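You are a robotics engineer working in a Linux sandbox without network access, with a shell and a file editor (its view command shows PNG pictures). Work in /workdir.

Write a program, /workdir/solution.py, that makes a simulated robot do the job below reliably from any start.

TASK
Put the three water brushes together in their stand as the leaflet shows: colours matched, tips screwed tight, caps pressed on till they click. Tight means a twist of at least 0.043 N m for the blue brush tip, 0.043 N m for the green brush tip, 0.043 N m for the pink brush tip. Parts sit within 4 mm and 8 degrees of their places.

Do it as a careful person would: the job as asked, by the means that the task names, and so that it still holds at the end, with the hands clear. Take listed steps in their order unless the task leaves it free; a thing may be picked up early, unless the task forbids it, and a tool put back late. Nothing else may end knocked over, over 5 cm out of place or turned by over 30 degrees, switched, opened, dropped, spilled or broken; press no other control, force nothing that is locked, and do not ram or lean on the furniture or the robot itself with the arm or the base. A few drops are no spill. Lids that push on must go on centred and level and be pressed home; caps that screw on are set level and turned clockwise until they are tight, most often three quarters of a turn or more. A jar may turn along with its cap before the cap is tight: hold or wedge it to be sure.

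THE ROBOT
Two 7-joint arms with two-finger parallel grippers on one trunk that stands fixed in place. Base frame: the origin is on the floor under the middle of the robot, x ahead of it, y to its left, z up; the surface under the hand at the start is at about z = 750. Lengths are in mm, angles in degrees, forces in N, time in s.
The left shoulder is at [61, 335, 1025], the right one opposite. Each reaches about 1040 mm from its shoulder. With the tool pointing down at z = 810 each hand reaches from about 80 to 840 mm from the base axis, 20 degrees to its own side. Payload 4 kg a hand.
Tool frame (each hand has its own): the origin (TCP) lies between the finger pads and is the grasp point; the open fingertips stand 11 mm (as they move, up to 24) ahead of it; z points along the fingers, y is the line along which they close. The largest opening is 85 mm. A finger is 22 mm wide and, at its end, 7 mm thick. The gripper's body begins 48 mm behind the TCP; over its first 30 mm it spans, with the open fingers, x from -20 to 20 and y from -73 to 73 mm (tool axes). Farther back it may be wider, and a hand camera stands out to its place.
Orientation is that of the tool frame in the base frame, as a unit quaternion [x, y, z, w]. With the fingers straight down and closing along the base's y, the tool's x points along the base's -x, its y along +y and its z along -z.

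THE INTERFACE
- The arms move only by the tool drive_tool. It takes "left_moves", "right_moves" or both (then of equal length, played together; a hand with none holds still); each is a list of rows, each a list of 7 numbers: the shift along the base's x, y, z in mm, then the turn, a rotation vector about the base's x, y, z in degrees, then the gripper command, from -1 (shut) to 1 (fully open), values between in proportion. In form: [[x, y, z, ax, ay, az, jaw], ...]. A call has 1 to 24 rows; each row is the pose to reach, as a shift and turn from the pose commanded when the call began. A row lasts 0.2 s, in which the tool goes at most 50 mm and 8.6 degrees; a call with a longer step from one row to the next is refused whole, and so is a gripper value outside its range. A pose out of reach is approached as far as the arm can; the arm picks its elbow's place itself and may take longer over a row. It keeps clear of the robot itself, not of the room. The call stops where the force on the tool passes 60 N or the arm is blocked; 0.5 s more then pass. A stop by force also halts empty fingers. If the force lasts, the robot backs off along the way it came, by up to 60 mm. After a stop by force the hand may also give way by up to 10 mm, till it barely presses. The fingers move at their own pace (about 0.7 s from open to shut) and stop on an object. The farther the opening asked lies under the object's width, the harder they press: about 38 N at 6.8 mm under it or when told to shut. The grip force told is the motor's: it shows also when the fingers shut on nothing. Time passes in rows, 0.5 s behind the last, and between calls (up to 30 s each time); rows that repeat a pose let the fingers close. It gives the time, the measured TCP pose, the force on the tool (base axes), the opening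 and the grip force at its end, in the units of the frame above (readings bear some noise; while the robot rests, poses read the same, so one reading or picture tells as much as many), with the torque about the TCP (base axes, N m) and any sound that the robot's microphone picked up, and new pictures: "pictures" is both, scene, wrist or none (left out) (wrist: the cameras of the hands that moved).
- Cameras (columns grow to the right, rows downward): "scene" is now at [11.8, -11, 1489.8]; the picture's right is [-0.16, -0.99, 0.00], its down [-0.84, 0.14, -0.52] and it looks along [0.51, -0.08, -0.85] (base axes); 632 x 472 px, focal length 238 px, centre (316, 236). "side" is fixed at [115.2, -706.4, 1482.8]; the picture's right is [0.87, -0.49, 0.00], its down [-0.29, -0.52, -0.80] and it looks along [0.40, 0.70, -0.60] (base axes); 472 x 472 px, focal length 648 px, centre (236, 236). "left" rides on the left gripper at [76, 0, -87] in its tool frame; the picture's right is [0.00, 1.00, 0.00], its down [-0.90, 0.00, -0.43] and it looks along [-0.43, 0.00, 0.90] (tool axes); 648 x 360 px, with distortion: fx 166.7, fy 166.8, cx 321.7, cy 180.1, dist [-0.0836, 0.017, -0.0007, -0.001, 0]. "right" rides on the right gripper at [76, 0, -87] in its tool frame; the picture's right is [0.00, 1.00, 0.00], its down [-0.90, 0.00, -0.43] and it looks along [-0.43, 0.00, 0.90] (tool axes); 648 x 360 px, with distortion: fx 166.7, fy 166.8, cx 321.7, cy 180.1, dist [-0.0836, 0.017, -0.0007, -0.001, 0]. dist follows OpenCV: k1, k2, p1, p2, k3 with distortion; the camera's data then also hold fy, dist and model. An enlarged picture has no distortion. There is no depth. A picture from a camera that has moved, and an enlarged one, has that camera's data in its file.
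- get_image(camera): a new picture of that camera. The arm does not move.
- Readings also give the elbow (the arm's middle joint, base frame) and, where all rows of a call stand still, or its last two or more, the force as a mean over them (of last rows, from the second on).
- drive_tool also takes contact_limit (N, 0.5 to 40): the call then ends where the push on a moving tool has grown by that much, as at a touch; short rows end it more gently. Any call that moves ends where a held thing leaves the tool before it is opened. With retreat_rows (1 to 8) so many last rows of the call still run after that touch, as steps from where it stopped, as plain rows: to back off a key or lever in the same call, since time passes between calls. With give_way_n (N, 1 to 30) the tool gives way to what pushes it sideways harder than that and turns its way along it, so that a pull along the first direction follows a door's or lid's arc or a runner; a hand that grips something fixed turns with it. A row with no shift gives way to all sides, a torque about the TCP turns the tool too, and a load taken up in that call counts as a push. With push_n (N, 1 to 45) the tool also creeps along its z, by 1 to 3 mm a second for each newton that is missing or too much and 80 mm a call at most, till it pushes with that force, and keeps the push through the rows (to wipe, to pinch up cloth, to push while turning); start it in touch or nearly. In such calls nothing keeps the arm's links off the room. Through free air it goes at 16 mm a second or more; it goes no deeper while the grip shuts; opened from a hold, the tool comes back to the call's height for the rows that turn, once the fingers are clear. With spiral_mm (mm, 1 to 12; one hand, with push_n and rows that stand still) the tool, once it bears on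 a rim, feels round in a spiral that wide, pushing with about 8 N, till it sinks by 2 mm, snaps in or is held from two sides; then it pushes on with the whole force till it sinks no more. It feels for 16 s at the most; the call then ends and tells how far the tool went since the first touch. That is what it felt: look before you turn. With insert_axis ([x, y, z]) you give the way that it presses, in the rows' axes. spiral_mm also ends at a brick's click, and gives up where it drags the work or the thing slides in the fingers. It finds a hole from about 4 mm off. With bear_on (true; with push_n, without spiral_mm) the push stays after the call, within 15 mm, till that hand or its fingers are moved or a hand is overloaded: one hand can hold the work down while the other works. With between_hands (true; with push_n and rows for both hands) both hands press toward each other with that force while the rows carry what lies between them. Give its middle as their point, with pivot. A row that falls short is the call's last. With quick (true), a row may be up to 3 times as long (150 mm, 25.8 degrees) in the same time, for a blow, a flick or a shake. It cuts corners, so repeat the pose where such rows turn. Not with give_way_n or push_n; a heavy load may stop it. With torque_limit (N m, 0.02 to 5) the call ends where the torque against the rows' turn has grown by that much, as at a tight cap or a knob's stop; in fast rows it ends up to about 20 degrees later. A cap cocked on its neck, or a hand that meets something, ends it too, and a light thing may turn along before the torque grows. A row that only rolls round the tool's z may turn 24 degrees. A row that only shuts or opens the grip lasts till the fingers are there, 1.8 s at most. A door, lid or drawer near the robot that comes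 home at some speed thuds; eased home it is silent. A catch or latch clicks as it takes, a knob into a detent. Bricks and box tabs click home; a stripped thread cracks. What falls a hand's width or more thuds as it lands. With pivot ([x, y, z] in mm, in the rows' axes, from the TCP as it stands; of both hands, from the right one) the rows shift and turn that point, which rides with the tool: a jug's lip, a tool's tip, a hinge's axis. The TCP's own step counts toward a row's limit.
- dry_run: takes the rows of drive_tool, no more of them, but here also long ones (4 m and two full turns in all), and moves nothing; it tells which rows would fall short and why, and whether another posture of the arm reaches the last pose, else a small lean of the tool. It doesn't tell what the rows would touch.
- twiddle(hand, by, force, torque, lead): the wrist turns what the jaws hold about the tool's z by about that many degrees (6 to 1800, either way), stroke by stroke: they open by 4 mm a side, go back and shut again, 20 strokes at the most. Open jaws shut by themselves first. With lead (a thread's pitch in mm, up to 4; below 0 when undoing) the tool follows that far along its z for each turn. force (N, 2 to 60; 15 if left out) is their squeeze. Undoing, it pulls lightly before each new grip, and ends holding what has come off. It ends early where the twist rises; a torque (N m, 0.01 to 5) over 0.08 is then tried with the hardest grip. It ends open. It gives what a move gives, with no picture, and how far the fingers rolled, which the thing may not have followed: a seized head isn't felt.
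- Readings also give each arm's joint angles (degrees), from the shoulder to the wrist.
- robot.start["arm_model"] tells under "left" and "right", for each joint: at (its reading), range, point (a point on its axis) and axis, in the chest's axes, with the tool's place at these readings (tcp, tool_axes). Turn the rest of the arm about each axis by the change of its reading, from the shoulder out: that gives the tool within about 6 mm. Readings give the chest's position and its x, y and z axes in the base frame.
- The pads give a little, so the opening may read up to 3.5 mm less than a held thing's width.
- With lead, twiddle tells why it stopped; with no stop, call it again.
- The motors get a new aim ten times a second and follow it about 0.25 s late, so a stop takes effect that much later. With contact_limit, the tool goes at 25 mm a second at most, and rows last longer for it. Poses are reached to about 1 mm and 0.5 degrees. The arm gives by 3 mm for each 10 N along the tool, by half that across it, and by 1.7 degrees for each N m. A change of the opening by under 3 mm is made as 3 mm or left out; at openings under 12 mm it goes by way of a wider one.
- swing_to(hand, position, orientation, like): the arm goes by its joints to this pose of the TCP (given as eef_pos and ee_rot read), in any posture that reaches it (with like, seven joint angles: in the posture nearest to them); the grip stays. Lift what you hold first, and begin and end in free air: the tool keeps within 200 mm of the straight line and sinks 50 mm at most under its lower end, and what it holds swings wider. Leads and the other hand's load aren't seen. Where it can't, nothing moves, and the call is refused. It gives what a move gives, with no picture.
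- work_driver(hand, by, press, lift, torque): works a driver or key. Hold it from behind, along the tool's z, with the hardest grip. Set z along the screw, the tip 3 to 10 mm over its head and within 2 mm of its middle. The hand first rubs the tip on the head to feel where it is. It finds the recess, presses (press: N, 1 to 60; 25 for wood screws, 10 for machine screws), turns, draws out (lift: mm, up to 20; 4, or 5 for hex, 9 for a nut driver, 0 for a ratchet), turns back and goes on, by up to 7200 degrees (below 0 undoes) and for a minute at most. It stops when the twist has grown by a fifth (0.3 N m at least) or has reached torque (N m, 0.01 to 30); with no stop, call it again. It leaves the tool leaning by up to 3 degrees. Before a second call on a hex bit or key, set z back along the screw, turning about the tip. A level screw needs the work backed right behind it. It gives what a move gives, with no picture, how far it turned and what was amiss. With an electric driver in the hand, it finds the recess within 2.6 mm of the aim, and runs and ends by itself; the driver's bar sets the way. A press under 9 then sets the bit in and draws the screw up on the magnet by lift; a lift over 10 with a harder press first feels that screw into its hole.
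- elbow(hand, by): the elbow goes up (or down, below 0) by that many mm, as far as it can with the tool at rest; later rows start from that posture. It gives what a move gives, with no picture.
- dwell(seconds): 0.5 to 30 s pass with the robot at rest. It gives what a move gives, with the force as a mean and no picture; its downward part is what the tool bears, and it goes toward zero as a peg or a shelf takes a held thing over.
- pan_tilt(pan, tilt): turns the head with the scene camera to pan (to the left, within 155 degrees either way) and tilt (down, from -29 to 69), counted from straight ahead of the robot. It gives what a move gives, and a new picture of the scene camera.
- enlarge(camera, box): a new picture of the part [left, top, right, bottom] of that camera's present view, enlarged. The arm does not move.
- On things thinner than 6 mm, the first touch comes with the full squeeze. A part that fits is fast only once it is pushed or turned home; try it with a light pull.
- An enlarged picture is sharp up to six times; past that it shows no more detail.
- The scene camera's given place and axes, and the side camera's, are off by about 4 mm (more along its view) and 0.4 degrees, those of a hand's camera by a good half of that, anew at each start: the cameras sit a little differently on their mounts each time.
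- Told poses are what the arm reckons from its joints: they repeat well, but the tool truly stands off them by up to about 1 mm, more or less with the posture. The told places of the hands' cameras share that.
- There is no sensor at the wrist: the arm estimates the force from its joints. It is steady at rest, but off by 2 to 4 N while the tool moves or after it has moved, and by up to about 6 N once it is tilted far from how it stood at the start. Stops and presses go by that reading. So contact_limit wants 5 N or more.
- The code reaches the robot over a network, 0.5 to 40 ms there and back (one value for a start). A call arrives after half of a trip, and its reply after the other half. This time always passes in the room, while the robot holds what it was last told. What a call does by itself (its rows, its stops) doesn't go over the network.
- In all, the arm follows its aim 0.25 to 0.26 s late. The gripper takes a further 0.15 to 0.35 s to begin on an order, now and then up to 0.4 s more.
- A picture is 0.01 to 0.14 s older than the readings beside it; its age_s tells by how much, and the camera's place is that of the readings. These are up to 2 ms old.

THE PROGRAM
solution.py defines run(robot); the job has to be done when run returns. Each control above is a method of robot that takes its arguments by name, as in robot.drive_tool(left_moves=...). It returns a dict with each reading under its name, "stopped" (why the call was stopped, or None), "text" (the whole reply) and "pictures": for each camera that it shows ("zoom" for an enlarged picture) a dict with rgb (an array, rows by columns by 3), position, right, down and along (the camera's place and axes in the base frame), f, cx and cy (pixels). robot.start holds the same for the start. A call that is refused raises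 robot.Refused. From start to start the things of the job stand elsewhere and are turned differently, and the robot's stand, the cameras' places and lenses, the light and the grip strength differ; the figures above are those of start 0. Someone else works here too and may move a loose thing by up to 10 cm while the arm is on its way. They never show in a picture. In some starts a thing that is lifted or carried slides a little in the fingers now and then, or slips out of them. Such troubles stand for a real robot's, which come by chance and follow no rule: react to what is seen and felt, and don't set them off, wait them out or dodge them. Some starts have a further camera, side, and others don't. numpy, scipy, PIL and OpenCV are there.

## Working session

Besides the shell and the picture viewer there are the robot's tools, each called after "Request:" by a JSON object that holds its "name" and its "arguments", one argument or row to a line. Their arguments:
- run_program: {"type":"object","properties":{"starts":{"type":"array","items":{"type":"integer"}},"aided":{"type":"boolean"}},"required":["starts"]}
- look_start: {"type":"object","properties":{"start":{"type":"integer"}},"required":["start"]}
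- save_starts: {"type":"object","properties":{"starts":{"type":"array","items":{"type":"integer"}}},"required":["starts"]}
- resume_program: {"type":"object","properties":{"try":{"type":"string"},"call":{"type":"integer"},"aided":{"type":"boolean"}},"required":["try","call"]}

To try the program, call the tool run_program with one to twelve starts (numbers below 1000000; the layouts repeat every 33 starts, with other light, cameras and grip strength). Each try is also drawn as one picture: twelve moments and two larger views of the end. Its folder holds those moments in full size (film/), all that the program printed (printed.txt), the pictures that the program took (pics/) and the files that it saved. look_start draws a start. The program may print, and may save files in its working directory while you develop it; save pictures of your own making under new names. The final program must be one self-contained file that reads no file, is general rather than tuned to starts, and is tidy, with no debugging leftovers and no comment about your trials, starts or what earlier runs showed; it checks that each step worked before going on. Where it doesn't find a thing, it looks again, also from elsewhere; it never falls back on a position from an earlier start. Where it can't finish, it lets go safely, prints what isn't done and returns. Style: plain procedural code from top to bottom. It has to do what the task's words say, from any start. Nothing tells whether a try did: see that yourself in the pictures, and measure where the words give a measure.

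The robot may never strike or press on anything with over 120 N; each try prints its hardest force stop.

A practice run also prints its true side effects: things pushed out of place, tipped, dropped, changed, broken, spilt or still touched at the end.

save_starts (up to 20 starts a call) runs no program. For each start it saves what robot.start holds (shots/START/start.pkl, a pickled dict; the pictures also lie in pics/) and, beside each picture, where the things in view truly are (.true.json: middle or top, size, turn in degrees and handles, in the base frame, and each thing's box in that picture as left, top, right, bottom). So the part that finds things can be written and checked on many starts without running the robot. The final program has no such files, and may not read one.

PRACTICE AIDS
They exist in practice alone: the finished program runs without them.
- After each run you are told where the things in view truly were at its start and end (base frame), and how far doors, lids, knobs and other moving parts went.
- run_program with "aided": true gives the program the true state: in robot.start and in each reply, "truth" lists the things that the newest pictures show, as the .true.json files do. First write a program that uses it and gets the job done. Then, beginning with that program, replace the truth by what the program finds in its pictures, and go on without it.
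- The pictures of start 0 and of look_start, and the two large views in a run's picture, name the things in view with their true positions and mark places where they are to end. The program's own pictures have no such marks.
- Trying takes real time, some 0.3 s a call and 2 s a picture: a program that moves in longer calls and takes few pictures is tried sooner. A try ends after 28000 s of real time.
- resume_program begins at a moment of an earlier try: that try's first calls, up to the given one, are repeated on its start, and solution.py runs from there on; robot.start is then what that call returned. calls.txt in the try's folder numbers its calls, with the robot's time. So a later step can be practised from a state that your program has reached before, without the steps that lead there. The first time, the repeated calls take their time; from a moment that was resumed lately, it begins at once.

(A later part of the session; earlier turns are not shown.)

```bash
cd /workdir && cat dev/src/10_head.py dev/src/15_things.py dev/src/20_arms.py
```

```text
"""Puts three water brushes together in their stand: barrels, then tips, then caps.

Lengths are in mm, angles in degrees, places in the base frame unless a name says otherwise.
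A part's own frame has its origin in its lower end and its z toward its upper end.
"""
import collections
import contextlib
import functools
import itertools

import cv2
import numpy as np
from scipy.spatial import ConvexHull
from scipy.spatial.transform import Rotation

HANDS = ("left", "right")
OTHER = {"left": "right", "right": "left"}
SIDE = {"left": 1, "right": -1}
KINDS = ("barrel", "tip", "cap")
COLOURS = ("blue", "green", "pink")
EX, EY, UP = np.eye(3)

# The gripper.
FULL_OPENING = 85.2
FINGER_END = 24.4
HAND_CAMERA = np.array([76.0, 0.0, -87.0])


class Setback(Exception):
    """A step did not work; the message says what was seen or felt."""


# ---------------------------------------------------------------- geometry

def unit(v):
    v = np.asarray(v, float)
    return v / np.linalg.norm(v, axis=-1, keepdims=True)


def norm(v):
    return np.linalg.norm(v, axis=-1)


def heading(degrees):
    a = np.radians(degrees)
    return np.stack([np.cos(a), np.sin(a), 0.0 * a], -1)


def bearing(v):
    return np.degrees(np.arctan2(v[..., 1], v[..., 0]))


def combinations(*choices):
    """One array for each list of choices; together they hold every combination."""
    return np.array(list(itertools.product(*choices)), float).T


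def angle_between(a, b):
    return np.degrees(np.arccos(np.clip(np.sum(unit(a) * unit(b), -1), -1, 1)))


def turn(axis, degrees):
    """Rotation matrices about one axis."""
    x, y, z = unit(axis)
    k = np.array([[0, -z, y], [z, 0, -x], [-y, x, 0]])
    a = np.radians(np.asarray(degrees, float))[..., None, None]
    return np.eye(3) + np.sin(a) * k + (1 - np.cos(a)) * (k @ k)


def rotvec(R):
    return Rotation.from_matrix(R).as_rotvec(degrees=True)


def from_rotvec(v):
    return Rotation.from_rotvec(v, degrees=True).as_matrix()


def frame(z, x):
    """Axes with the given z, and x as near to the given one as can be."""
    z = unit(z)
    x = unit(x - z * np.sum(x * z, -1, keepdims=True))
    return np.stack([x, np.cross(z, x), z], -1)


def upright(axis):
    """The least rotation that makes this axis point up."""
    k = np.cross(axis, UP)
    return turn(k, angle_between(axis, UP)) if norm(k) > 1e-9 else np.eye(3)


def box(p, R, half):
    return {"p": np.asarray(p, float), "R": R, "half": np.asarray(half, float)}


def rod(p, R, radius, low, high):
    """A cylinder round the z of frame (p, R), from height low to height high."""
    return box(p + R[:, 2] * (low + high) / 2, R, [radius, (high - low) / 2])


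def distance(points, solid):
    """Signed distance of points from a box or a rod."""
    d = np.abs((points - solid["p"]) @ solid["R"])
    if len(solid["half"]) == 2:
        d = np.stack([np.hypot(d[..., 0], d[..., 1]), d[..., 2]], -1)
    d = d - solid["half"]
    return norm(np.maximum(d, 0)) + np.minimum(d.max(-1), 0)


def clearance(centres, radii, solids):
    """Least gap between each set of balls and the solids; gaps over 80 mm count as 80."""
    gap = np.full(centres.shape[:-2], 80.0)
    if centres.size:
        low, high = centres.reshape(-1, 3).min(0), centres.reshape(-1, 3).max(0)
        for solid in solids:
            if norm(np.clip(solid["p"], low, high) - solid["p"]) < norm(solid["half"]) + np.max(radii) + 80:
                gap = np.minimum(gap, (distance(centres, solid) - radii).min(-1))
    return gap


# ---------------------------------------------------------------- the things of the set
# The board's frame lies in the middle of its front edge, with x toward the leaflet.
# The stand's frame lies in its middle socket's mouth, with x away from the dots and y toward blue.
# SEATS are the heights over a barrel's lower end at which parts rest before they are screwed or pressed.

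BOARD_WIDTH, BOARD_DEPTH, BOARD_THICKNESS = 460.0, 520.0, 12.0
TABLE_HEIGHT, TABLE_RIM = 750.0, 30.0
PEGS = [(x, y, radius) for x in (75.0, 145.0, 215.0) for y, radius in ((200.0, 3.5), (-200.0, 6.5))]
PEG_HEIGHT = 12.0
LEAFLET_FOOT, LEAFLET_WIDTH, LEAFLET_LENGTH, LEAFLET_LEAN = 320.0, 420.0, 324.0, 35.0
STAND_HALF = np.array([36.0, 105.0, 18.0])
SOCKETS = {"blue": 65 * EY, "green": 0 * EY, "pink": -65 * EY}
DOT_OFFSET, SOCKET_DEPTH = -23 * EX, 30.0
LENGTHS = {"barrel": 99.0, "cap": 61.0, "blue": 39.0, "green": 43.0, "pink": 46.0}
SEATS = {"barrel": 0.0, "tip": 95.0, "cap": 87.0}
THREAD_TRAVEL = 3.0
TUFTS = {"blue": 1.6, "green": 2.3, "pink": 2.9}
BODY_MIDDLES = {"barrel": 42.0, "tip": 12.5, "cap": 30.5}
WIDTHS = {"barrel": 16.0, "tip": 13.0, "cap": 18.8}


def length(part):
    return LENGTHS[part["colour"] if part["kind"] == "tip" else part["kind"]]


def middle(part):
    return part["p"] + part["R"][:, 2] * length(part) / 2


def piece(points, paint):
    """A convex piece of a thing; the paint says how its outline is told from what lies behind."""
    hull = ConvexHull(points)
    centre = points.mean(0)
    return {"points": points[hull.vertices], "planes": np.unique(hull.equations.round(5), axis=0), "paint": paint,
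            "centre": centre, "reach": norm(points - centre).max()}


def lathe(profile, paint, at=(0, 0, 0)):
    """A round piece from (height, radius) pairs."""
    ring = heading(np.arange(0, 360, 12))
    return piece(np.concatenate([radius * ring + height * UP for height, radius in profile]) + at, paint)


def corners(low, high):
    return np.array([[x, y, z] for x in (low[0], high[0]) for y in (low[1], high[1]) for z in (low[2], high[2])], float)


def block(low, high, paint, rounding=0.0):
    ball = unit([[x, y, z] for x in range(-2, 3) for y in range(-2, 3) for z in range(-2, 3) if 2 in np.abs([x, y, z])])
    inner = corners(np.add(low, rounding), np.subtract(high, rounding))
    return piece((inner[:, None] + rounding * ball).reshape(-1, 3), paint)


@functools.cache
def shape(kind, colour):
    """The pieces of a thing, in its own frame."""
    if kind == "barrel":
        return [block([-8, -8, 0], [8, 8, 84], colour, 2.5), lathe([(84, 6.7), (90.4, 6.7), (91.2, 6.0)], "white"),
                lathe([(91.2, 3.85), (96.7, 3.85), (99.2, 2.8)], "white")]
    if kind == "tip":
        end, tuft = LENGTHS[colour], TUFTS[colour]
        return [lathe([(0, 6.5), (16, 6.5), (28, tuft + 0.7)], colour),
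                lathe([(28, 0.9 * tuft), (28 + 0.25 * (end - 28), tuft), (end - 0.5, 0.25)], "white")]
    if kind == "cap":
        return [lathe([(0, 9.4), (5, 9.4)], "white"), lathe([(5, 9.0), (55, 9.0)], "clear"),
                lathe([(55, 9.0), (58.5, 9.0), (61, 7.0)], "white")]
    if kind == "stand":
        dots = [lathe([(0, 8), (0.1, 8)], name, SOCKETS[name] + DOT_OFFSET) for name in COLOURS]
        return dots + [block(STAND_HALF * [-1, -1, -2], STAND_HALF * [1, 1, 0], "brown")]
    if kind == "board":
        sheet = corners([0, -LEAFLET_WIDTH / 2, 0], [4, LEAFLET_WIDTH / 2, LEAFLET_LENGTH]) @ turn(EY, LEAFLET_LEAN).T
        pegs = [lathe([(0, radius), (PEG_HEIGHT, radius)], "brown", (x, y, 0)) for x, y, radius in PEGS]
        return [block([0, -BOARD_WIDTH / 2, -BOARD_THICKNESS], [BOARD_DEPTH, BOARD_WIDTH / 2, 0], "wood"),
                piece(sheet + LEAFLET_FOOT * EX, None)] + pegs
    y, end = FULL_OPENING / 2 + 0.3, finger_end(FULL_OPENING)
    arc = np.radians(np.arange(0, 91, 15))
    rim = np.c_[6 + 5 * np.cos(arc), 0 * arc, end - 5 + 5 * np.sin(arc)]
    pad = np.concatenate([rim, rim * [-1, 1, 1], [[11, 0, end - 37.5], [-11, 0, end - 37.5]]])
    pad = np.concatenate([pad + y * EY, pad + (y + 1.5) * EY])
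    return [piece(pad, "dark"), piece(pad * [1, -1, 1], "dark")]


def thing(kind, p, R, colour=None, state="loose", brush=None):
    """A part's state is loose, held, set (on a brush, named by its colour) or done."""
    return {"kind": kind, "colour": colour, "p": np.asarray(p, float), "R": R, "state": state, "brush": brush}


def in_stand(job, brush=None):
    return [part for part in job["parts"] if part["brush"] and brush in (None, part["brush"])]


def placed(job, kind, brush):
    return next((part for part in in_stand(job, brush) if part["kind"] == kind), None)


def loose(job):
    return [part for part in job["parts"] if part["state"] == "loose"]


def all_but(job, parts):
    return [part for part in job["parts"] if not any(part is other for other in parts)]


def upper_end(part):
    return part["p"] + part["R"][:, 2] * length(part)


def name_of(part):
    return " ".join(word for word in (part["colour"], part["kind"]) if word)


def part_solids(part):
    p, R = part["p"], part["R"]
    if part["kind"] == "barrel":
        return [box(p + 42 * R[:, 2], R, [8, 8, 42]), rod(p, R, 6.5, 84, 91), rod(p, R, 4, 91, 99)]
    if part["kind"] == "tip":
        return [rod(p, R, 6.5, 0, 19), rod(p, R, 5, 19, 28), rod(p, R, 2.5, 28, length(part))]
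    return [rod(p, R, 9.3, 0, length(part))]


def leaflet_solid(job):
    """The leaflet and the easel behind it."""
    board = job["board"]
    R = board["R"] @ turn(EY, LEAFLET_LEAN)
    half = np.array([75, LEAFLET_WIDTH / 2 + 3, LEAFLET_LENGTH / 2 + 3])
    return box(board["p"] + LEAFLET_FOOT * board["R"][:, 0] + R @ [half[0] - 4, 0, half[2]], R, half)


def floor_solids(job):
    """The table and the board, on which things lie."""
    solids = [box([0, 0, job["table_z"] - 500], np.eye(3), [3000, 3000, 500])]
    board = job["board"]
    if board is not None:
        half = np.array([BOARD_DEPTH, BOARD_WIDTH, BOARD_THICKNESS]) / 2
        solids.append(box(board["p"] + board["R"] @ (half * [1, 0, -1]), board["R"], half))
    return solids


def standing_solids(job, without=None):
    """All that stands or lies on the table and the board, but for what is held and the part named."""
    board, stand, solids = job["board"], job["stand"], []
    if board is not None:
        solids += [rod(board["p"] + board["R"] @ [x, y, 0], board["R"], radius, 0, PEG_HEIGHT) for x, y, radius in PEGS]
        solids.append(leaflet_solid(job))
    if stand is not None:
        solids.append(box(stand["p"] - STAND_HALF[2] * UP, stand["R"], STAND_HALF))
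    for part in job["parts"]:
        if part is not without and part["state"] != "held":
            solids += part_solids(part)
    return solids


def room_solids(job, without=None):
    return floor_solids(job) + standing_solids(job, without)


# ---------------------------------------------------------------- the arms' kinematics

def learn_arm(start, hand):
    """The arm's joints and tool as they stand with all joint angles at zero."""
    model = start["arm_model"][hand]
    points = np.array(list(model["point"]) + [model["tcp"]], float)
    axes = np.array(model["axis"], float)
    tool = np.array(model["tool_axes"], float).T
    for i in range(7):
        R = turn(axes[i], -model["at"][i])
        points[i + 1:] = (points[i + 1:] - points[i]) @ R.T + points[i]
        axes[i + 1:] = axes[i + 1:] @ R.T
        tool = R @ tool
    return {"points": points + start["chest position"], "axes": np.round(axes), "tool": np.round(tool),
            "range": np.array(model["range"], float)}


def chain(arm, q):
    """For rows of joint angles: the joints' places (the last is the TCP), their axes, the tool's axes."""
    q = np.atleast_2d(q)
    R = np.broadcast_to(np.eye(3), (len(q), 3, 3))
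    places, axes = [np.broadcast_to(arm["points"][0], (len(q), 3))], []
    for i in range(7):
        axes.append(R @ arm["axes"][i])
        R = R @ turn(arm["axes"][i], q[:, i])
        places.append(places[-1] + R @ (arm["points"][i + 1] - arm["points"][i]))
    return np.stack(places, 1), np.stack(axes, 1), R @ arm["tool"]


def follow(arm, q, p, R, steps=5):
    """Moves postures by the least joint motion till the tool is at (p, R); also tells which get there."""
    q = np.array(np.atleast_2d(q), float)
    for _ in range(steps):
        places, axes, tool = chain(arm, q)
        miss = np.c_[(p - places[:, 7]) / 300, np.radians(rotvec(R @ tool.transpose(0, 2, 1)))]
        J = np.concatenate([np.cross(axes, places[:, 7:] - places[:, :7]) / 300, axes], 2)
        step = J @ np.linalg.solve(J.transpose(0, 2, 1) @ J + 1e-4 * np.eye(6), miss[..., None])
        q += np.degrees(np.clip(step[..., 0], -0.4, 0.4))
    return q, (norm(miss) < 0.004) & (joint_room(arm, q) > 2)


def joint_room(arm, q):
    """Degrees that the joint nearest to its end has left."""
    return np.minimum(q - arm["range"][:, 0], arm["range"][:, 1] - q).min(-1)


def postures(arm, p, R, swivels=(-55, -35, -17, 0, 17, 35, 55)):
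    """Elbow-up postures for many tool poses: (which pose, joint angles)."""
    p, R = np.reshape(p, (-1, 3)), np.reshape(R, (-1, 3, 3))
    heights = arm["points"][[1, 3, 5, 7], 2]
    upper, fore, hand = np.diff(heights)
    wrist = p - hand * R[:, :, 2] - np.r_[arm["points"][0, :2], heights[0]]
    which = np.repeat(np.flatnonzero((norm(wrist) < upper + fore - 4) & (norm(wrist) > 250)), len(swivels))
    swivel = np.radians(np.resize(swivels, len(which)))[:, None]
    wrist, span = wrist[which], norm(wrist[which])[:, None]
    axes = frame(wrist, UP + 0.01 * EX)
    along = (upper ** 2 - fore ** 2 + span ** 2) / (2 * span)
    out = np.cos(swivel) * axes[:, :, 0] + np.sin(swivel) * axes[:, :, 1]
    elbow = along * axes[:, :, 2] + np.sqrt(upper ** 2 - along ** 2) * out
    found = []
    for shoulder in (1, -1):
        q1, q2 = bearing(shoulder * elbow), shoulder * angle_between(elbow, UP)
        R2 = turn(UP, q1) @ turn(EY, q2)
        forearm = np.einsum("nji,nj->ni", R2, wrist - elbow)
        q3, q4 = bearing(forearm), angle_between(forearm, UP)
        rest = (R2 @ turn(UP, q3) @ turn(EY, q4)).transpose(0, 2, 1) @ R[which] @ arm["tool"].T
        for bend in (1, -1):
            q5, q6 = bearing(bend * rest[:, :, 2]), bend * angle_between(rest[:, :, 2], UP)
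            q7 = bearing(bend * rest[:, 2] * [-1, 1, 1])
            found.append(np.c_[q1, q2, q3, q4, q5, q6, q7] * arm["axes"].sum(1))
    which, q = np.tile(which, 4), np.concatenate(found)
    keep = joint_room(arm, q) > 4
    if not keep.any():
        return which[keep], q[keep]
    which = which[keep]
    q, reached = follow(arm, q[keep], p[which], R[which], 4)
    return which[reached], q[reached]


def awkwardness(arm, q):
    """Cost of postures near a joint's end, with a straight wrist or elbow, or with the elbow swung low."""
    q = np.atleast_2d(q)
    return (4 * np.maximum(22 - joint_room(arm, q), 0) + 3 * np.maximum(25 - np.abs(q[:, 5]), 0)
            + 2 * np.maximum(35 - q[:, 3], 0) + 0.5 * np.maximum(np.abs(q[:, 1]) - 55, 0)
            + 1.5 * np.maximum(12 - np.abs(q[:, 1]), 0) + 0.15 * np.abs(q[:, 0]) + 0.1 * np.abs(q[:, 4]))


def joint_travel(q0, q1):
    d = np.abs(q1 - q0) * [1.3, 1.3, 1.2, 1.2, 1.0, 1.0, 0.8]
    return 0.6 * d.max(-1) + 0.4 * norm(d)


def effort(q0, q1):
    """Cost of a swing; the arm may refuse one in which the wrist bends over to its other side."""
    return joint_travel(q0, q1) + 80 * (q0[..., 5] * q1[..., 5] < 0)


# ---------------------------------------------------------------- the robot's outline

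def finger_end(opening):
    """How far the fingertips stand ahead of the TCP."""
    return FINGER_END - 57 + np.sqrt(57 ** 2 - (opening / 2 - 6.4) ** 2)


def hand_balls(opening, fine=False):
    """Balls (x, y, z, radius; tool frame) that cover the hand; fine ones follow the fingers closely."""
    y, z = opening / 2, finger_end(opening)
    if fine:
        finger = [(x, y + 3.5, z - back, 3.5) for x in (-8, -3, 3, 8) for back in (3.2, 8, 14, 20, 27, 34)]
        finger += [(x, y + out, z - 0.2, 0.2) for x in (-10.8, -4, 4, 10.8) for out in (0.2, 6.8)]
        finger += [(x, y + 9.5 + 0.3 * back, z - 9.5 - back, 3.5) for x in (-4.5, 4.5) for back in (0, 5, 10, 16, 22)]
        finger += [(x, y + out, z - back, 9) for x in (-5, 5) for out, back in ((8, 42), (18, 42), (27, 47))]
        finger += [(x, y + 7 + share * (6 - y), z - 44 - 57 * share, 7) for x in (-10, 0, 10) for share in (0.15, 0.3, 0.45)]
        finger += [(x, 0.6 * y + 37, z - 64, 12) for x in (-3, 3)] + [(x, 14, -62, 15) for x in (-6, 6)]
    else:
        finger = [(0, y + 4, z - 10, 13), (0, y + 7, z - 27, 14), (0, y + 19, z - 47, 19), (0, 0.6 * y + 35, z - 66, 18),
                  (0, 0.7 * y + 9, z - 60, 19), (0, 16, -68, 25)]
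    finger = np.array(finger + [(0, 0.25 * y + 50, z - 90, 16), (0, 22, -85, 24), (58, 28, -151, 28)], float)
    body = [(0, 0, -back, 42) for back in (122, 150, 185, 220, 255)]
    body += [(-42, 0, -92, 19), (-42, 0, -110, 19), (80, 0, -97, 22), (52, 0, -113, 13), (58, 0, -151, 28)]
    return np.concatenate([finger, finger * [1, -1, 1, 1], body])


def arm_balls(arm, q, tool_balls):
    """Centres and radii of balls that cover the arm and what is fixed to its tool."""
    places, _, R = chain(arm, q)
    links = [places[:, 1] + t * (places[:, 3] - places[:, 1]) for t in np.linspace(0.3, 1, 5)]
    links += [places[:, 3] + t * (places[:, 5] - places[:, 3]) for t in np.linspace(0.2, 1, 5)]
    tool = places[:, 7:] + tool_balls[:, :3] @ R.transpose(0, 2, 1)
    return np.concatenate([np.stack(links, 1), tool], 1), np.r_[[56] * 5, [50] * 4, 58, tool_balls[:, 3]]


def ball_gap(centres, radii, other_centres, other_radii):
    """Least gap between each set of balls and one other set."""
    square = (centres ** 2).sum(-1)[..., None] + (other_centres ** 2).sum(-1) - 2 * centres @ other_centres.T
    return (np.sqrt(np.maximum(square, 0)) - radii[:, None] - other_radii).min((-1, -2))


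def trunk_solids(job):
    """The mast, the head and the arms' feet."""
    solids = [rod(np.array([-40.0, 0, 0]), np.eye(3), 45, 700, 1450), rod(np.zeros(3), np.eye(3), 110, 1420, 1580)]
    for hand in HANDS:
        shoulder = job["arm"][hand]["points"][1]
        solids.append(rod(shoulder, np.eye(3), 55, -300, 50))
    return solids


def tool_balls(job, hand):
    """The hand as it is now, with what it holds."""
    balls = hand_balls(job["now"][hand + "_width"])
    part = job["held"].get(hand)
    if part is not None:
        heights = np.linspace(6, length(part) - 6, 5)[:, None]
        balls = np.r_[balls, np.c_[part["grip_p"] + heights * part["grip_R"][:, 2], np.full(5, 11.0)]]
    return balls


def free_room(job, hand, q, balls, alone=False):
    """Least gap of postures to the room, the trunk and the other arm (if alone, as that stands when parked)."""
    other = OTHER[hand]
    other_q = job["parked"][other] if alone else joints(job, other)
    other_centres, other_radii = arm_balls(job["arm"][other], other_q, tool_balls(job, other))
    centres, radii = arm_balls(job["arm"][hand], q, balls)
    gap = np.minimum(clearance(centres[:, 9:], radii[9:], room_solids(job)),
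                     clearance(centres[:, 4:], radii[4:], trunk_solids(job)) - 15)
    gap = np.minimum(gap, (centres[:, :9, 2] - radii[:9]).min(1) - job["table_z"] - 60)
    if job["board"] is not None:
        gap = np.minimum(gap, clearance(centres[:, :9], radii[:9], [leaflet_solid(job)]))
    return np.minimum(gap, ball_gap(centres, radii, other_centres[0], other_radii) - 20)
```

```bash
cd /workdir && cat dev/src/70_plan.py
```

```text
# ---------------------------------------------------------------- planning grips and placings
# A grip takes a part across its axis. Its tilt leans the hand toward the part's upper end, so that the
# hand points as far below the level once the part stands upright. Its bite is how far the pads pass the axis.
# A firm grip is good for setting a part on; a makeshift one only for getting it out of a tight place.

GRIP_SPOTS = {"barrel": (60, 52, 68, 75), "tip": (9, 12, 7), "cap": (32, 24, 40, 48, 16)}
SPARE_SPOTS = {"barrel": (40, 25, 10), "tip": (1, -4), "cap": (56, 5)}
FIRM = {"tilts": (0, 10, 20, 30, 40, 50), "rolls": (0, 8, -8, 15, -15), "flips": (1, -1), "bite": 3.0, "spare spots": False}
MAKESHIFT = {"tilts": (0, 15, -15, 30, -30, 45, -45), "rolls": (0, 5, -5, 10, -10, 17, -17, 23, -23), "flips": (1, -1),
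             "bite": 1.0, "spare spots": True}
HOVER, LETTING_GO = 50.0, 11.0


def working_balls(opening):
    """The hand for work near things: tight at the fingertips, with more to spare farther back."""
    balls = hand_balls(opening, True)
    balls[:, 2] += FINGER_END - finger_end(opening)
    balls[:, 3] += np.clip(-balls[:, 2] / 20, 0, 4)
    return balls


def hand_gap(p, R, balls, solids):
    return clearance(p[:, None] + balls[:, :3] @ R.transpose(0, 2, 1), balls[:, 3], solids)


def grip_pose(part, tilt, roll, flip, spot, bite):
    """Tool poses for arrays of grips, and the side of the part from which the pads come."""
    axis = part["R"][:, 2]
    faces = np.r_[part["R"].T[:2], -part["R"].T[:2]]
    top = faces[faces[:, 2].argmax()] if part["kind"] == "barrel" else frame(axis, UP + 1e-6 * EX)[:, 0]
    top = turn(axis, roll) @ top
    sin, cos = np.sin(np.radians(tilt)), np.cos(np.radians(tilt))
    R = frame(-cos[:, None] * top - sin[:, None] * axis, flip[:, None] * axis)
    x = np.clip(11 - np.maximum(bite, 1) / (2 * np.abs(sin) + 1e-6), 0, 11)
    pinch = np.c_[flip * np.sign(sin) * x, 0 * x, FINGER_END - (bite - (11 - x) * np.abs(sin)) / cos]
    return part["p"] + spot[:, None] * axis - np.einsum("nij,nj->ni", R, pinch), R, top


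def deepest_bites(job, part, ways, balls, least):
    """For arrays of tilt, roll, flip and spot: the deepest bite that leaves the fingertips room, or -inf."""
    balls, solids, found = balls[balls[:, 2] > 0], room_solids(job, part), np.full(ways.shape[1], -np.inf)
    for bite in (8, 7, 6, 5, 4.5, 4, 3.5, 3, 2.5, 2, 1.5, 1):
        left = np.flatnonzero(np.isinf(found) & (bite >= least) & ((ways[0] == 0) | (bite > 2)))
        if len(left):
            p, R, _ = grip_pose(part, *ways[:, left], np.full(len(left), bite))
            found[left[hand_gap(p, R, balls, solids) > np.clip(bite - 1.8, 0.4, 1.7)]] = bite
    return found


def grips(job, part, style):
    """For each way to turn the hand, the best grip that leaves it room; the best first."""
    kind, found, solids = part["kind"], {}, standing_solids(job, part)
    spots = GRIP_SPOTS[kind] + SPARE_SPOTS[kind] * style["spare spots"]
    for play, play_cost in ((6.5, 0), (4, 8), (2, 24)):
        balls = working_balls(WIDTHS[kind] + 2 * play)
        ways = combinations(style["tilts"], (0,) if kind == "barrel" else style["rolls"], style["flips"], spots)
        bite = deepest_bites(job, part, ways, balls, style["bite"])
        (tilt, roll, flip, spot), bite = ways[:, np.isfinite(bite)], bite[np.isfinite(bite)]
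        p, R, top = grip_pose(part, tilt, roll, flip, spot, bite)
        gap = np.minimum(hand_gap(p, R, balls, solids), hand_gap(p + 8 * top, R, balls, solids))
        gap = np.minimum(gap, hand_gap(p, R, balls[balls[:, 2] < 0], floor_solids(job)))
        cost = (play_cost + 0.5 * np.abs(tilt - 30) + np.abs(roll) + 25 * (flip < 0) + 0.5 * np.abs(spot - spots[0])
                + 6 * np.maximum(5.5 - bite, 0) + 20 * np.maximum(2 - bite, 0) + 7 * np.maximum(4 - gap, 0))
        for failed_p, failed_R in job["fumbled"]:
            cost += 40 * (norm(p - failed_p) < 15) * (angle_between(R[:, :, 2], failed_R[:, 2]) < 12)
        for i in np.flatnonzero(gap > 0.4):
            key = tilt[i], roll[i], flip[i]
            if key not in found or cost[i] < found[key]["cost"]:
                found[key] = {"p": p[i], "R": R[i], "near": p[i] + 8 * top[i], "opening": WIDTHS[kind] + 2 * play,
                              "tilt": tilt[i], "roll": roll[i], "flip": flip[i], "spot": spot[i], "bite": bite[i],
                              "grip_p": (part["p"] - p[i]) @ R[i], "grip_R": R[i].T @ part["R"], "cost": cost[i]}
    return sorted(found.values(), key=lambda grip: grip["cost"])


def approaches(job, hand, p, R, rise, opening):
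    """Postures at p + rise from which the tool can go straight to p: (which pose, posture, cost)."""
    arm = job["arm"][hand]
    p, R = np.reshape(p, (-1, 3)), np.reshape(R, (-1, 3, 3))
    which, q = postures(arm, p + rise, R)
    if not len(q):
        return which, q, np.zeros(0)
    low, reached = follow(arm, q, p[which], R[which])
    reached &= free_room(job, hand, low, np.array([[0, 0, -255, 42.0]]), alone=True) > 8
    reached &= free_room(job, hand, q, hand_balls(opening), alone=True) > 4
    cost = np.maximum(awkwardness(arm, q), awkwardness(arm, low)) + 2 * np.maximum(joint_travel(q, low) - 20, 0)
    return which[reached], q[reached], cost[reached]


def clear_height(job):
    """A height at which a part passes over all that stands in the stand."""
    return max([upper_end(part)[2] for part in in_stand(job)] + [job["stand"]["p"][2] + 15]) + 15


def seat(job, kind, brush):
    """The pose in which a part rests on its brush, and how far over that it begins to enter."""
    stand, barrel = job["stand"], placed(job, "barrel", brush)
    if kind == "barrel":
        return stand["p"] + stand["R"] @ SOCKETS[brush] - SOCKET_DEPTH * UP, stand["R"], SOCKET_DEPTH
    p = barrel["p"] + SEATS[kind] * barrel["R"][:, 2]
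    return p, barrel["R"], (upper_end(placed(job, "tip" if kind == "cap" else "barrel", brush)) - p)[2]


def goal_on(job, kind, brush):
    """All the poses in which a part may be set on its brush."""
    p, R, entry = seat(job, kind, brush)
    R = R @ turn(UP, np.arange(0, 360, 90 if kind == "barrel" else 15))
    return {"p": np.tile(p, (len(R), 1)), "R": R, "cost": np.zeros(len(R)), "entry": entry, "rise": clear_height(job) - p[2]}


def goal_aside(job, part):
    """Poses in which a part may be laid on the board, with room all round it."""
    x, y, direction = combinations(range(40, 260, 20), range(-160, 170, 20), range(0, 360, 30))
    centres = job["board"]["p"] + np.c_[x, y, 0 * x + WIDTHS[part["kind"]] / 2] @ job["board"]["R"].T
    axes = heading(direction)
    line = centres[:, None] + np.linspace(-0.5, 0.5, 5)[:, None] * length(part) * axes[:, None]
    tall = [solid for one in in_stand(job) for solid in part_solids(one)] + [leaflet_solid(job)]
    cost = (3 * np.maximum(50 - clearance(line, 0, standing_solids(job, part)), 0) + 0.05 * norm(centres - part["p"])
            + np.maximum(110 - norm(((centres - job["stand"]["p"]) @ job["stand"]["R"] * [1, 0.5, 0])), 0)
            + np.maximum(80 - clearance(line, 0, tall), 0) + 0.1 * angle_between(axes, -centres * [1, 1, 0]))
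    best = np.concatenate([np.flatnonzero(direction == one)[np.argsort(cost[direction == one])[:2]] for one in set(direction)])
    return {"p": (centres - axes * length(part) / 2)[best], "R": frame(axes[best], UP), "cost": cost[best], "entry": None, "rise": 50.0}


def tool_at(goal, part, grip_p, grip_R):
    """Tool poses that bring a held part to a goal's poses; one that is laid down keeps the pads level with each other."""
    R = goal["R"]
    if goal["entry"] is None:
        grip_R = frame(grip_R[:, 2], -UP)
    elif part["kind"] != "barrel":
        grip_R = frame(grip_R[:, 2], EY)
    R = R @ grip_R.T
    return goal["p"] - R @ grip_p, R


def head_view_cost(job, part, p, R, grip_p, grip_R):
    """Cost of tool poses in which the head's camera can't add to what the hand's camera sees of a held part."""
    eye, balls = job["cameras"]["scene"]["p"], hand_balls(WIDTHS[part["kind"]], True)
    line = grip_p + np.linspace(0, length(part), 8)[:, None] * grip_R[:, 2]
    cost = []
    for at, axes in zip(p, R):
        local = (eye - at) @ axes
        seen = 1 - behind_balls(local, line + 4 * unit(local - line), balls).mean()
        cost.append(40 * (1 - min(2 * seen, 1) * min(angle_between(local - grip_p, HAND_CAMERA - grip_p) / 45, 1)))
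    return np.array(cost)


def placings(job, hand, part, grip, goal, least_gap):
    """Postures over a goal from which the hand can lower a part to it: (postures, their costs)."""
    grip_p, grip_R = grip["grip_p"], grip["grip_R"]
    p, R = tool_at(goal, part, grip_p, grip_R)
    width, solids = WIDTHS[part["kind"]], standing_solids(job, part)
    balls = np.r_[working_balls(width), working_balls(width + LETTING_GO)]
    gap = hand_gap(p, R, balls, solids)
    free = (gap > least_gap) & (hand_gap(p, R, balls[balls[:, 2] < -20], floor_solids(job)) > 1)
    p, R, cost = p[free], R[free], goal["cost"][free] + 5 * np.maximum(4 - gap[free], 0)
    cost = cost + 2 * np.maximum(15 - hand_gap(p, R, balls[balls[:, 2] < -10], solids), 0)
    if goal["entry"] is not None and len(p):
        cost = cost + head_view_cost(job, part, p + (goal["entry"] + 6) * UP, R, grip_p, grip_R)
    which, q, posture_cost = approaches(job, hand, p, R, goal["rise"] * UP, width)
    return q, cost[which] + posture_cost


def plan_pick(job, part, goal, style=FIRM, enough=0.0):
    """The best hand, grip and posture to take a part and bring it to a goal, or None."""
    best, known = {"total": np.inf}, {}
    for grip in grips(job, part, style):
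        if grip["cost"] > best["total"] - 70 or best["total"] < enough:
            break
        for hand in HANDS:
            _, q, cost = approaches(job, hand, grip["p"], grip["R"], grip["near"] - grip["p"] + HOVER * UP, grip["opening"])
            if not len(q):
                continue
            key = hand, grip["tilt"], grip["flip"], grip["spot"]
            if key not in known:
                known[key] = placings(job, hand, part, grip, goal, 1.0)
            ends, end_cost = known[key]
            if len(ends):
                total = (grip["cost"] + cost + 0.15 * effort(q, joints(job, hand))
                         + (end_cost + 0.4 * effort(q[:, None], ends)).min(1))
                if total.min() < best["total"]:
                    best = grip | {"hand": hand, "q": q[total.argmin()], "total": total.min()}
    return best | {"goal": goal, "style": style} if "hand" in best else None


def revised_grip(job, part, plan):
    """The best grip that is much like the planned one, for the part as it is now seen."""
    hand, style = plan["hand"], plan["style"]
    alike = {"tilts": [tilt for tilt in style["tilts"] if abs(tilt - plan["tilt"]) <= 15], "flips": [plan["flip"]],
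             "rolls": [roll for roll in style["rolls"] if abs(roll - plan["roll"]) <= 10]}
    for grip in sorted(grips(job, part, style | alike), key=lambda grip: grip["cost"] + norm(rotvec(grip["R"] @ plan["R"].T))):
        q, reached = follow(job["arm"][hand], joints(job, hand), grip["p"], grip["R"], 8)
        if reached[0] and len(placings(job, hand, part, grip, plan["goal"], 0.4)[0]):
            return grip
    raise Setback("the fingers have no room at the %s" % name_of(part))


def side_solids(job, part):
    """What a lying part, and the fingers beside it, can run into."""
    on_table = floor_height(job, middle(part)) < job["board"]["p"][2] - 1
    return standing_solids(job, part) + floor_solids(job)[1:] * int(on_table)


def roomier_places(job, part, shifts):
    """Those shifts that a lying part can make and that give the hand more room at it, each with its gain."""
    kind, solids, shifts = part["kind"], side_solids(job, part), np.r_[[0 * UP], shifts]
    p, R, _ = grip_pose(part, *combinations((0, 20, -20), (0, 10, -10), (1,), GRIP_SPOTS[kind][:2], (3,)))
    room = np.array([np.minimum(hand_gap(p + shift, R, working_balls(WIDTHS[kind] + 8), solids), 4).mean() for shift in shifts])
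    line = part["p"] + np.linspace(5, 2 * BODY_MIDDLES[kind] - 5, 8)[:, None] * part["R"][:, 2]
    gaps = clearance(line + np.linspace(0, 1, 16)[:, None, None, None] * shifts[:, None], WIDTHS[kind] / 2, solids)
    keep = (gaps.min(0) > min(gaps[0, 0], 2) - 1) & (room > room[0] + 0.5)
    x, y, _ = ((middle(part) + shifts - job["board"]["p"]) @ job["board"]["R"]).T
    keep &= (x > np.minimum(x[0], 12 - TABLE_RIM)) & (np.abs(y) < max(abs(y[0]), BOARD_WIDTH / 2 + 70))
    return list(zip(shifts[keep], 12 * (room - room[0])[keep]))


def rolls(job, part):
    """Ways to roll a round part sideways under the shut fingertips."""
    axis, radius = unit(part["R"][:, 2] * [1, 1, 0] + 1e-6), WIDTHS[part["kind"]] / 2
    side, balls, solids, ways = np.cross(UP, axis), working_balls(0.0), room_solids(job, part), []
    spots = {"barrel": (), "tip": (8,), "cap": (30, 16, 44)}[part["kind"]]
    for shift, gain in roomier_places(job, part, np.outer([15, -15, 11, -11, 7, -7, 4, -4], side)):
        for slant, lean, spin, spot in itertools.product((0, 15, 30, -15), (0, 15, -15, 30, -30), (0, 180), spots):
            out, sole = turn(np.cross(UP, shift), slant) @ UP, turn(np.cross(UP, shift), slant) @ unit(shift)
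            R = turn(sole, lean) @ frame(-out, sole) @ turn(UP, spin)
            touch = part["p"] + spot * part["R"][:, 2] + radius * out
            p = touch + (7.5 - norm(shift)) * sole - R @ [0, -7 * np.sign(np.round(out @ R[:, 1], 3)), FINGER_END]
            stroke = shift + norm(shift) * sole
            path = p + np.r_[[15 * out], np.linspace(0, 1, 5)[:, None] * stroke]
            gap = min(hand_gap(path, np.tile(R, (6, 1, 1)), balls, solids).min(), 2.4)
            if gap > 0:
                cost = 0.5 * abs(slant) + 0.5 * abs(lean) + abs(spot - spots[0]) - 12 * gap - gain - 40
                ways.append({"cost": cost, "p": p, "R": R, "out": out, "stroke": stroke, "shift": shift, "rolls": True})
    return ways


def pushes(job, part):
    """Ways to push a part along by one of its ends with the shut fingers."""
    kind, axis = part["kind"], unit(part["R"][:, 2] * [1, 1, 0] + 1e-6)
    side, balls, solids, ways = np.cross(UP, axis), working_balls(0.0), room_solids(job, part), []
    far, angle = combinations((30, -30, 55, -55, 85, -85, 120, -120, 160, -160), (0, 4, -4, 8, -8, 13, -13))
    steerable = BODY_MIDDLES[kind] * np.abs(np.tan(np.radians(angle))) < WIDTHS[kind] / 2 - 2
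    places = [(shift, gain - 0.15 * norm(shift) - 25 * (kind == "tip" and shift @ axis < 0))
              for shift, gain in roomier_places(job, part, (far[:, None] * (turn(UP, angle) @ axis))[steerable])]
    tilt, roll, spin, lead = combinations((0, 15, -15, 30, -30), (0, 15, -15), (0, 90, 180, 270), range(-9, 10, 3))
    R, wide = turn(axis, roll) @ turn(side, tilt) @ frame(-UP, axis) @ turn(UP, spin), np.where(spin % 180, 11, 7)
    spots = (balls[:, :3] - FINGER_END * UP) @ R.transpose(0, 2, 1)
    lows = spots[..., 2] - balls[:, 3]
    for shift, gain in sorted(places, key=lambda place: -place[1])[:12]:
        way, end = (axis, part["p"]) if shift @ axis > 0 else (-axis, upper_end(part))
        back = np.where(lows < lows.min(1, keepdims=True) + WIDTHS[kind], spots @ way + balls[:, 3], 0).max(1) + 5
        start = end - back[:, None] * way + lead[:, None] * side - FINGER_END * R[:, :, 2]
        start[:, 2] += floor_height(job, end + 3 * UP) + 2.5 - lows.min(1) - end[2]
        off_middle = np.abs(lead + BODY_MIDDLES[kind] * (shift @ side) / (shift @ way))
        left, gap = np.flatnonzero(np.abs(lead) < wide), np.full(len(R), 2.4)
        for step in [12 * UP, *np.linspace(0, 1, 9)[:, None] * (shift + 5 * way)]:
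            gap[left] = np.minimum(gap[left], hand_gap(start[left] + step, R[left], balls, solids))
            left = left[gap[left] > 0.5]
        cost = (0.4 * np.abs(tilt) + 0.5 * np.abs(roll) + 2 * off_middle + 30 * (off_middle > wide - 2.5)
                - 2 * wide - 12 * gap - gain)
        ways += [{"cost": cost[i], "p": start[i], "R": R[i], "out": UP, "stroke": shift + 5 * way, "shift": shift, "rolls": False}
                 for i in left[np.argsort(cost[left])[:60]]]
    return ways


def plan_shove(job, part):
    """How to roll or push a part to a roomier place, unlike what has been tried where it lies; or None."""
    tried = [(shift, R) for place, shift, R in job["shoved"] if norm(place - middle(part)) < 4]
    ways = rolls(job, part) + pushes(job, part)
    for way in ways:
        way["cost"] += sum((angle_between(shift, way["shift"]) < 20) * (30 + 40 * (angle_between(R[:, 2], way["R"][:, 2]) < 8))
                           for shift, R in tried)
    for way in sorted(ways, key=lambda way: way["cost"])[:400]:
        for hand in nearer_first(job, middle(part)):
            _, q, cost = approaches(job, hand, way["p"], way["R"], HOVER * UP, 30.0)
            reached = follow(job["arm"][hand], q, way["p"] + way["stroke"], way["R"], 8)[1] if len(q) else []
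            if any(reached):
                return way | {"hand": hand, "q": q[reached][cost[reached].argmin()], "opening": 30.0}
    return None


def finished_job(job, kind):
    """The job as it will be while parts of this kind are set on: all earlier ones are in their places."""
    later = job | {"parts": [part for part in job["parts"] if KINDS.index(part["kind"]) >= KINDS.index(kind) or part["brush"]]}
    for earlier in KINDS[:KINDS.index(kind)]:
        for brush in COLOURS:
            if placed(later, earlier, brush) is None:
                p, R, _ = seat(later, earlier, brush)
                later["parts"].append(thing(earlier, p, R, brush, "done", brush))
    return later
```

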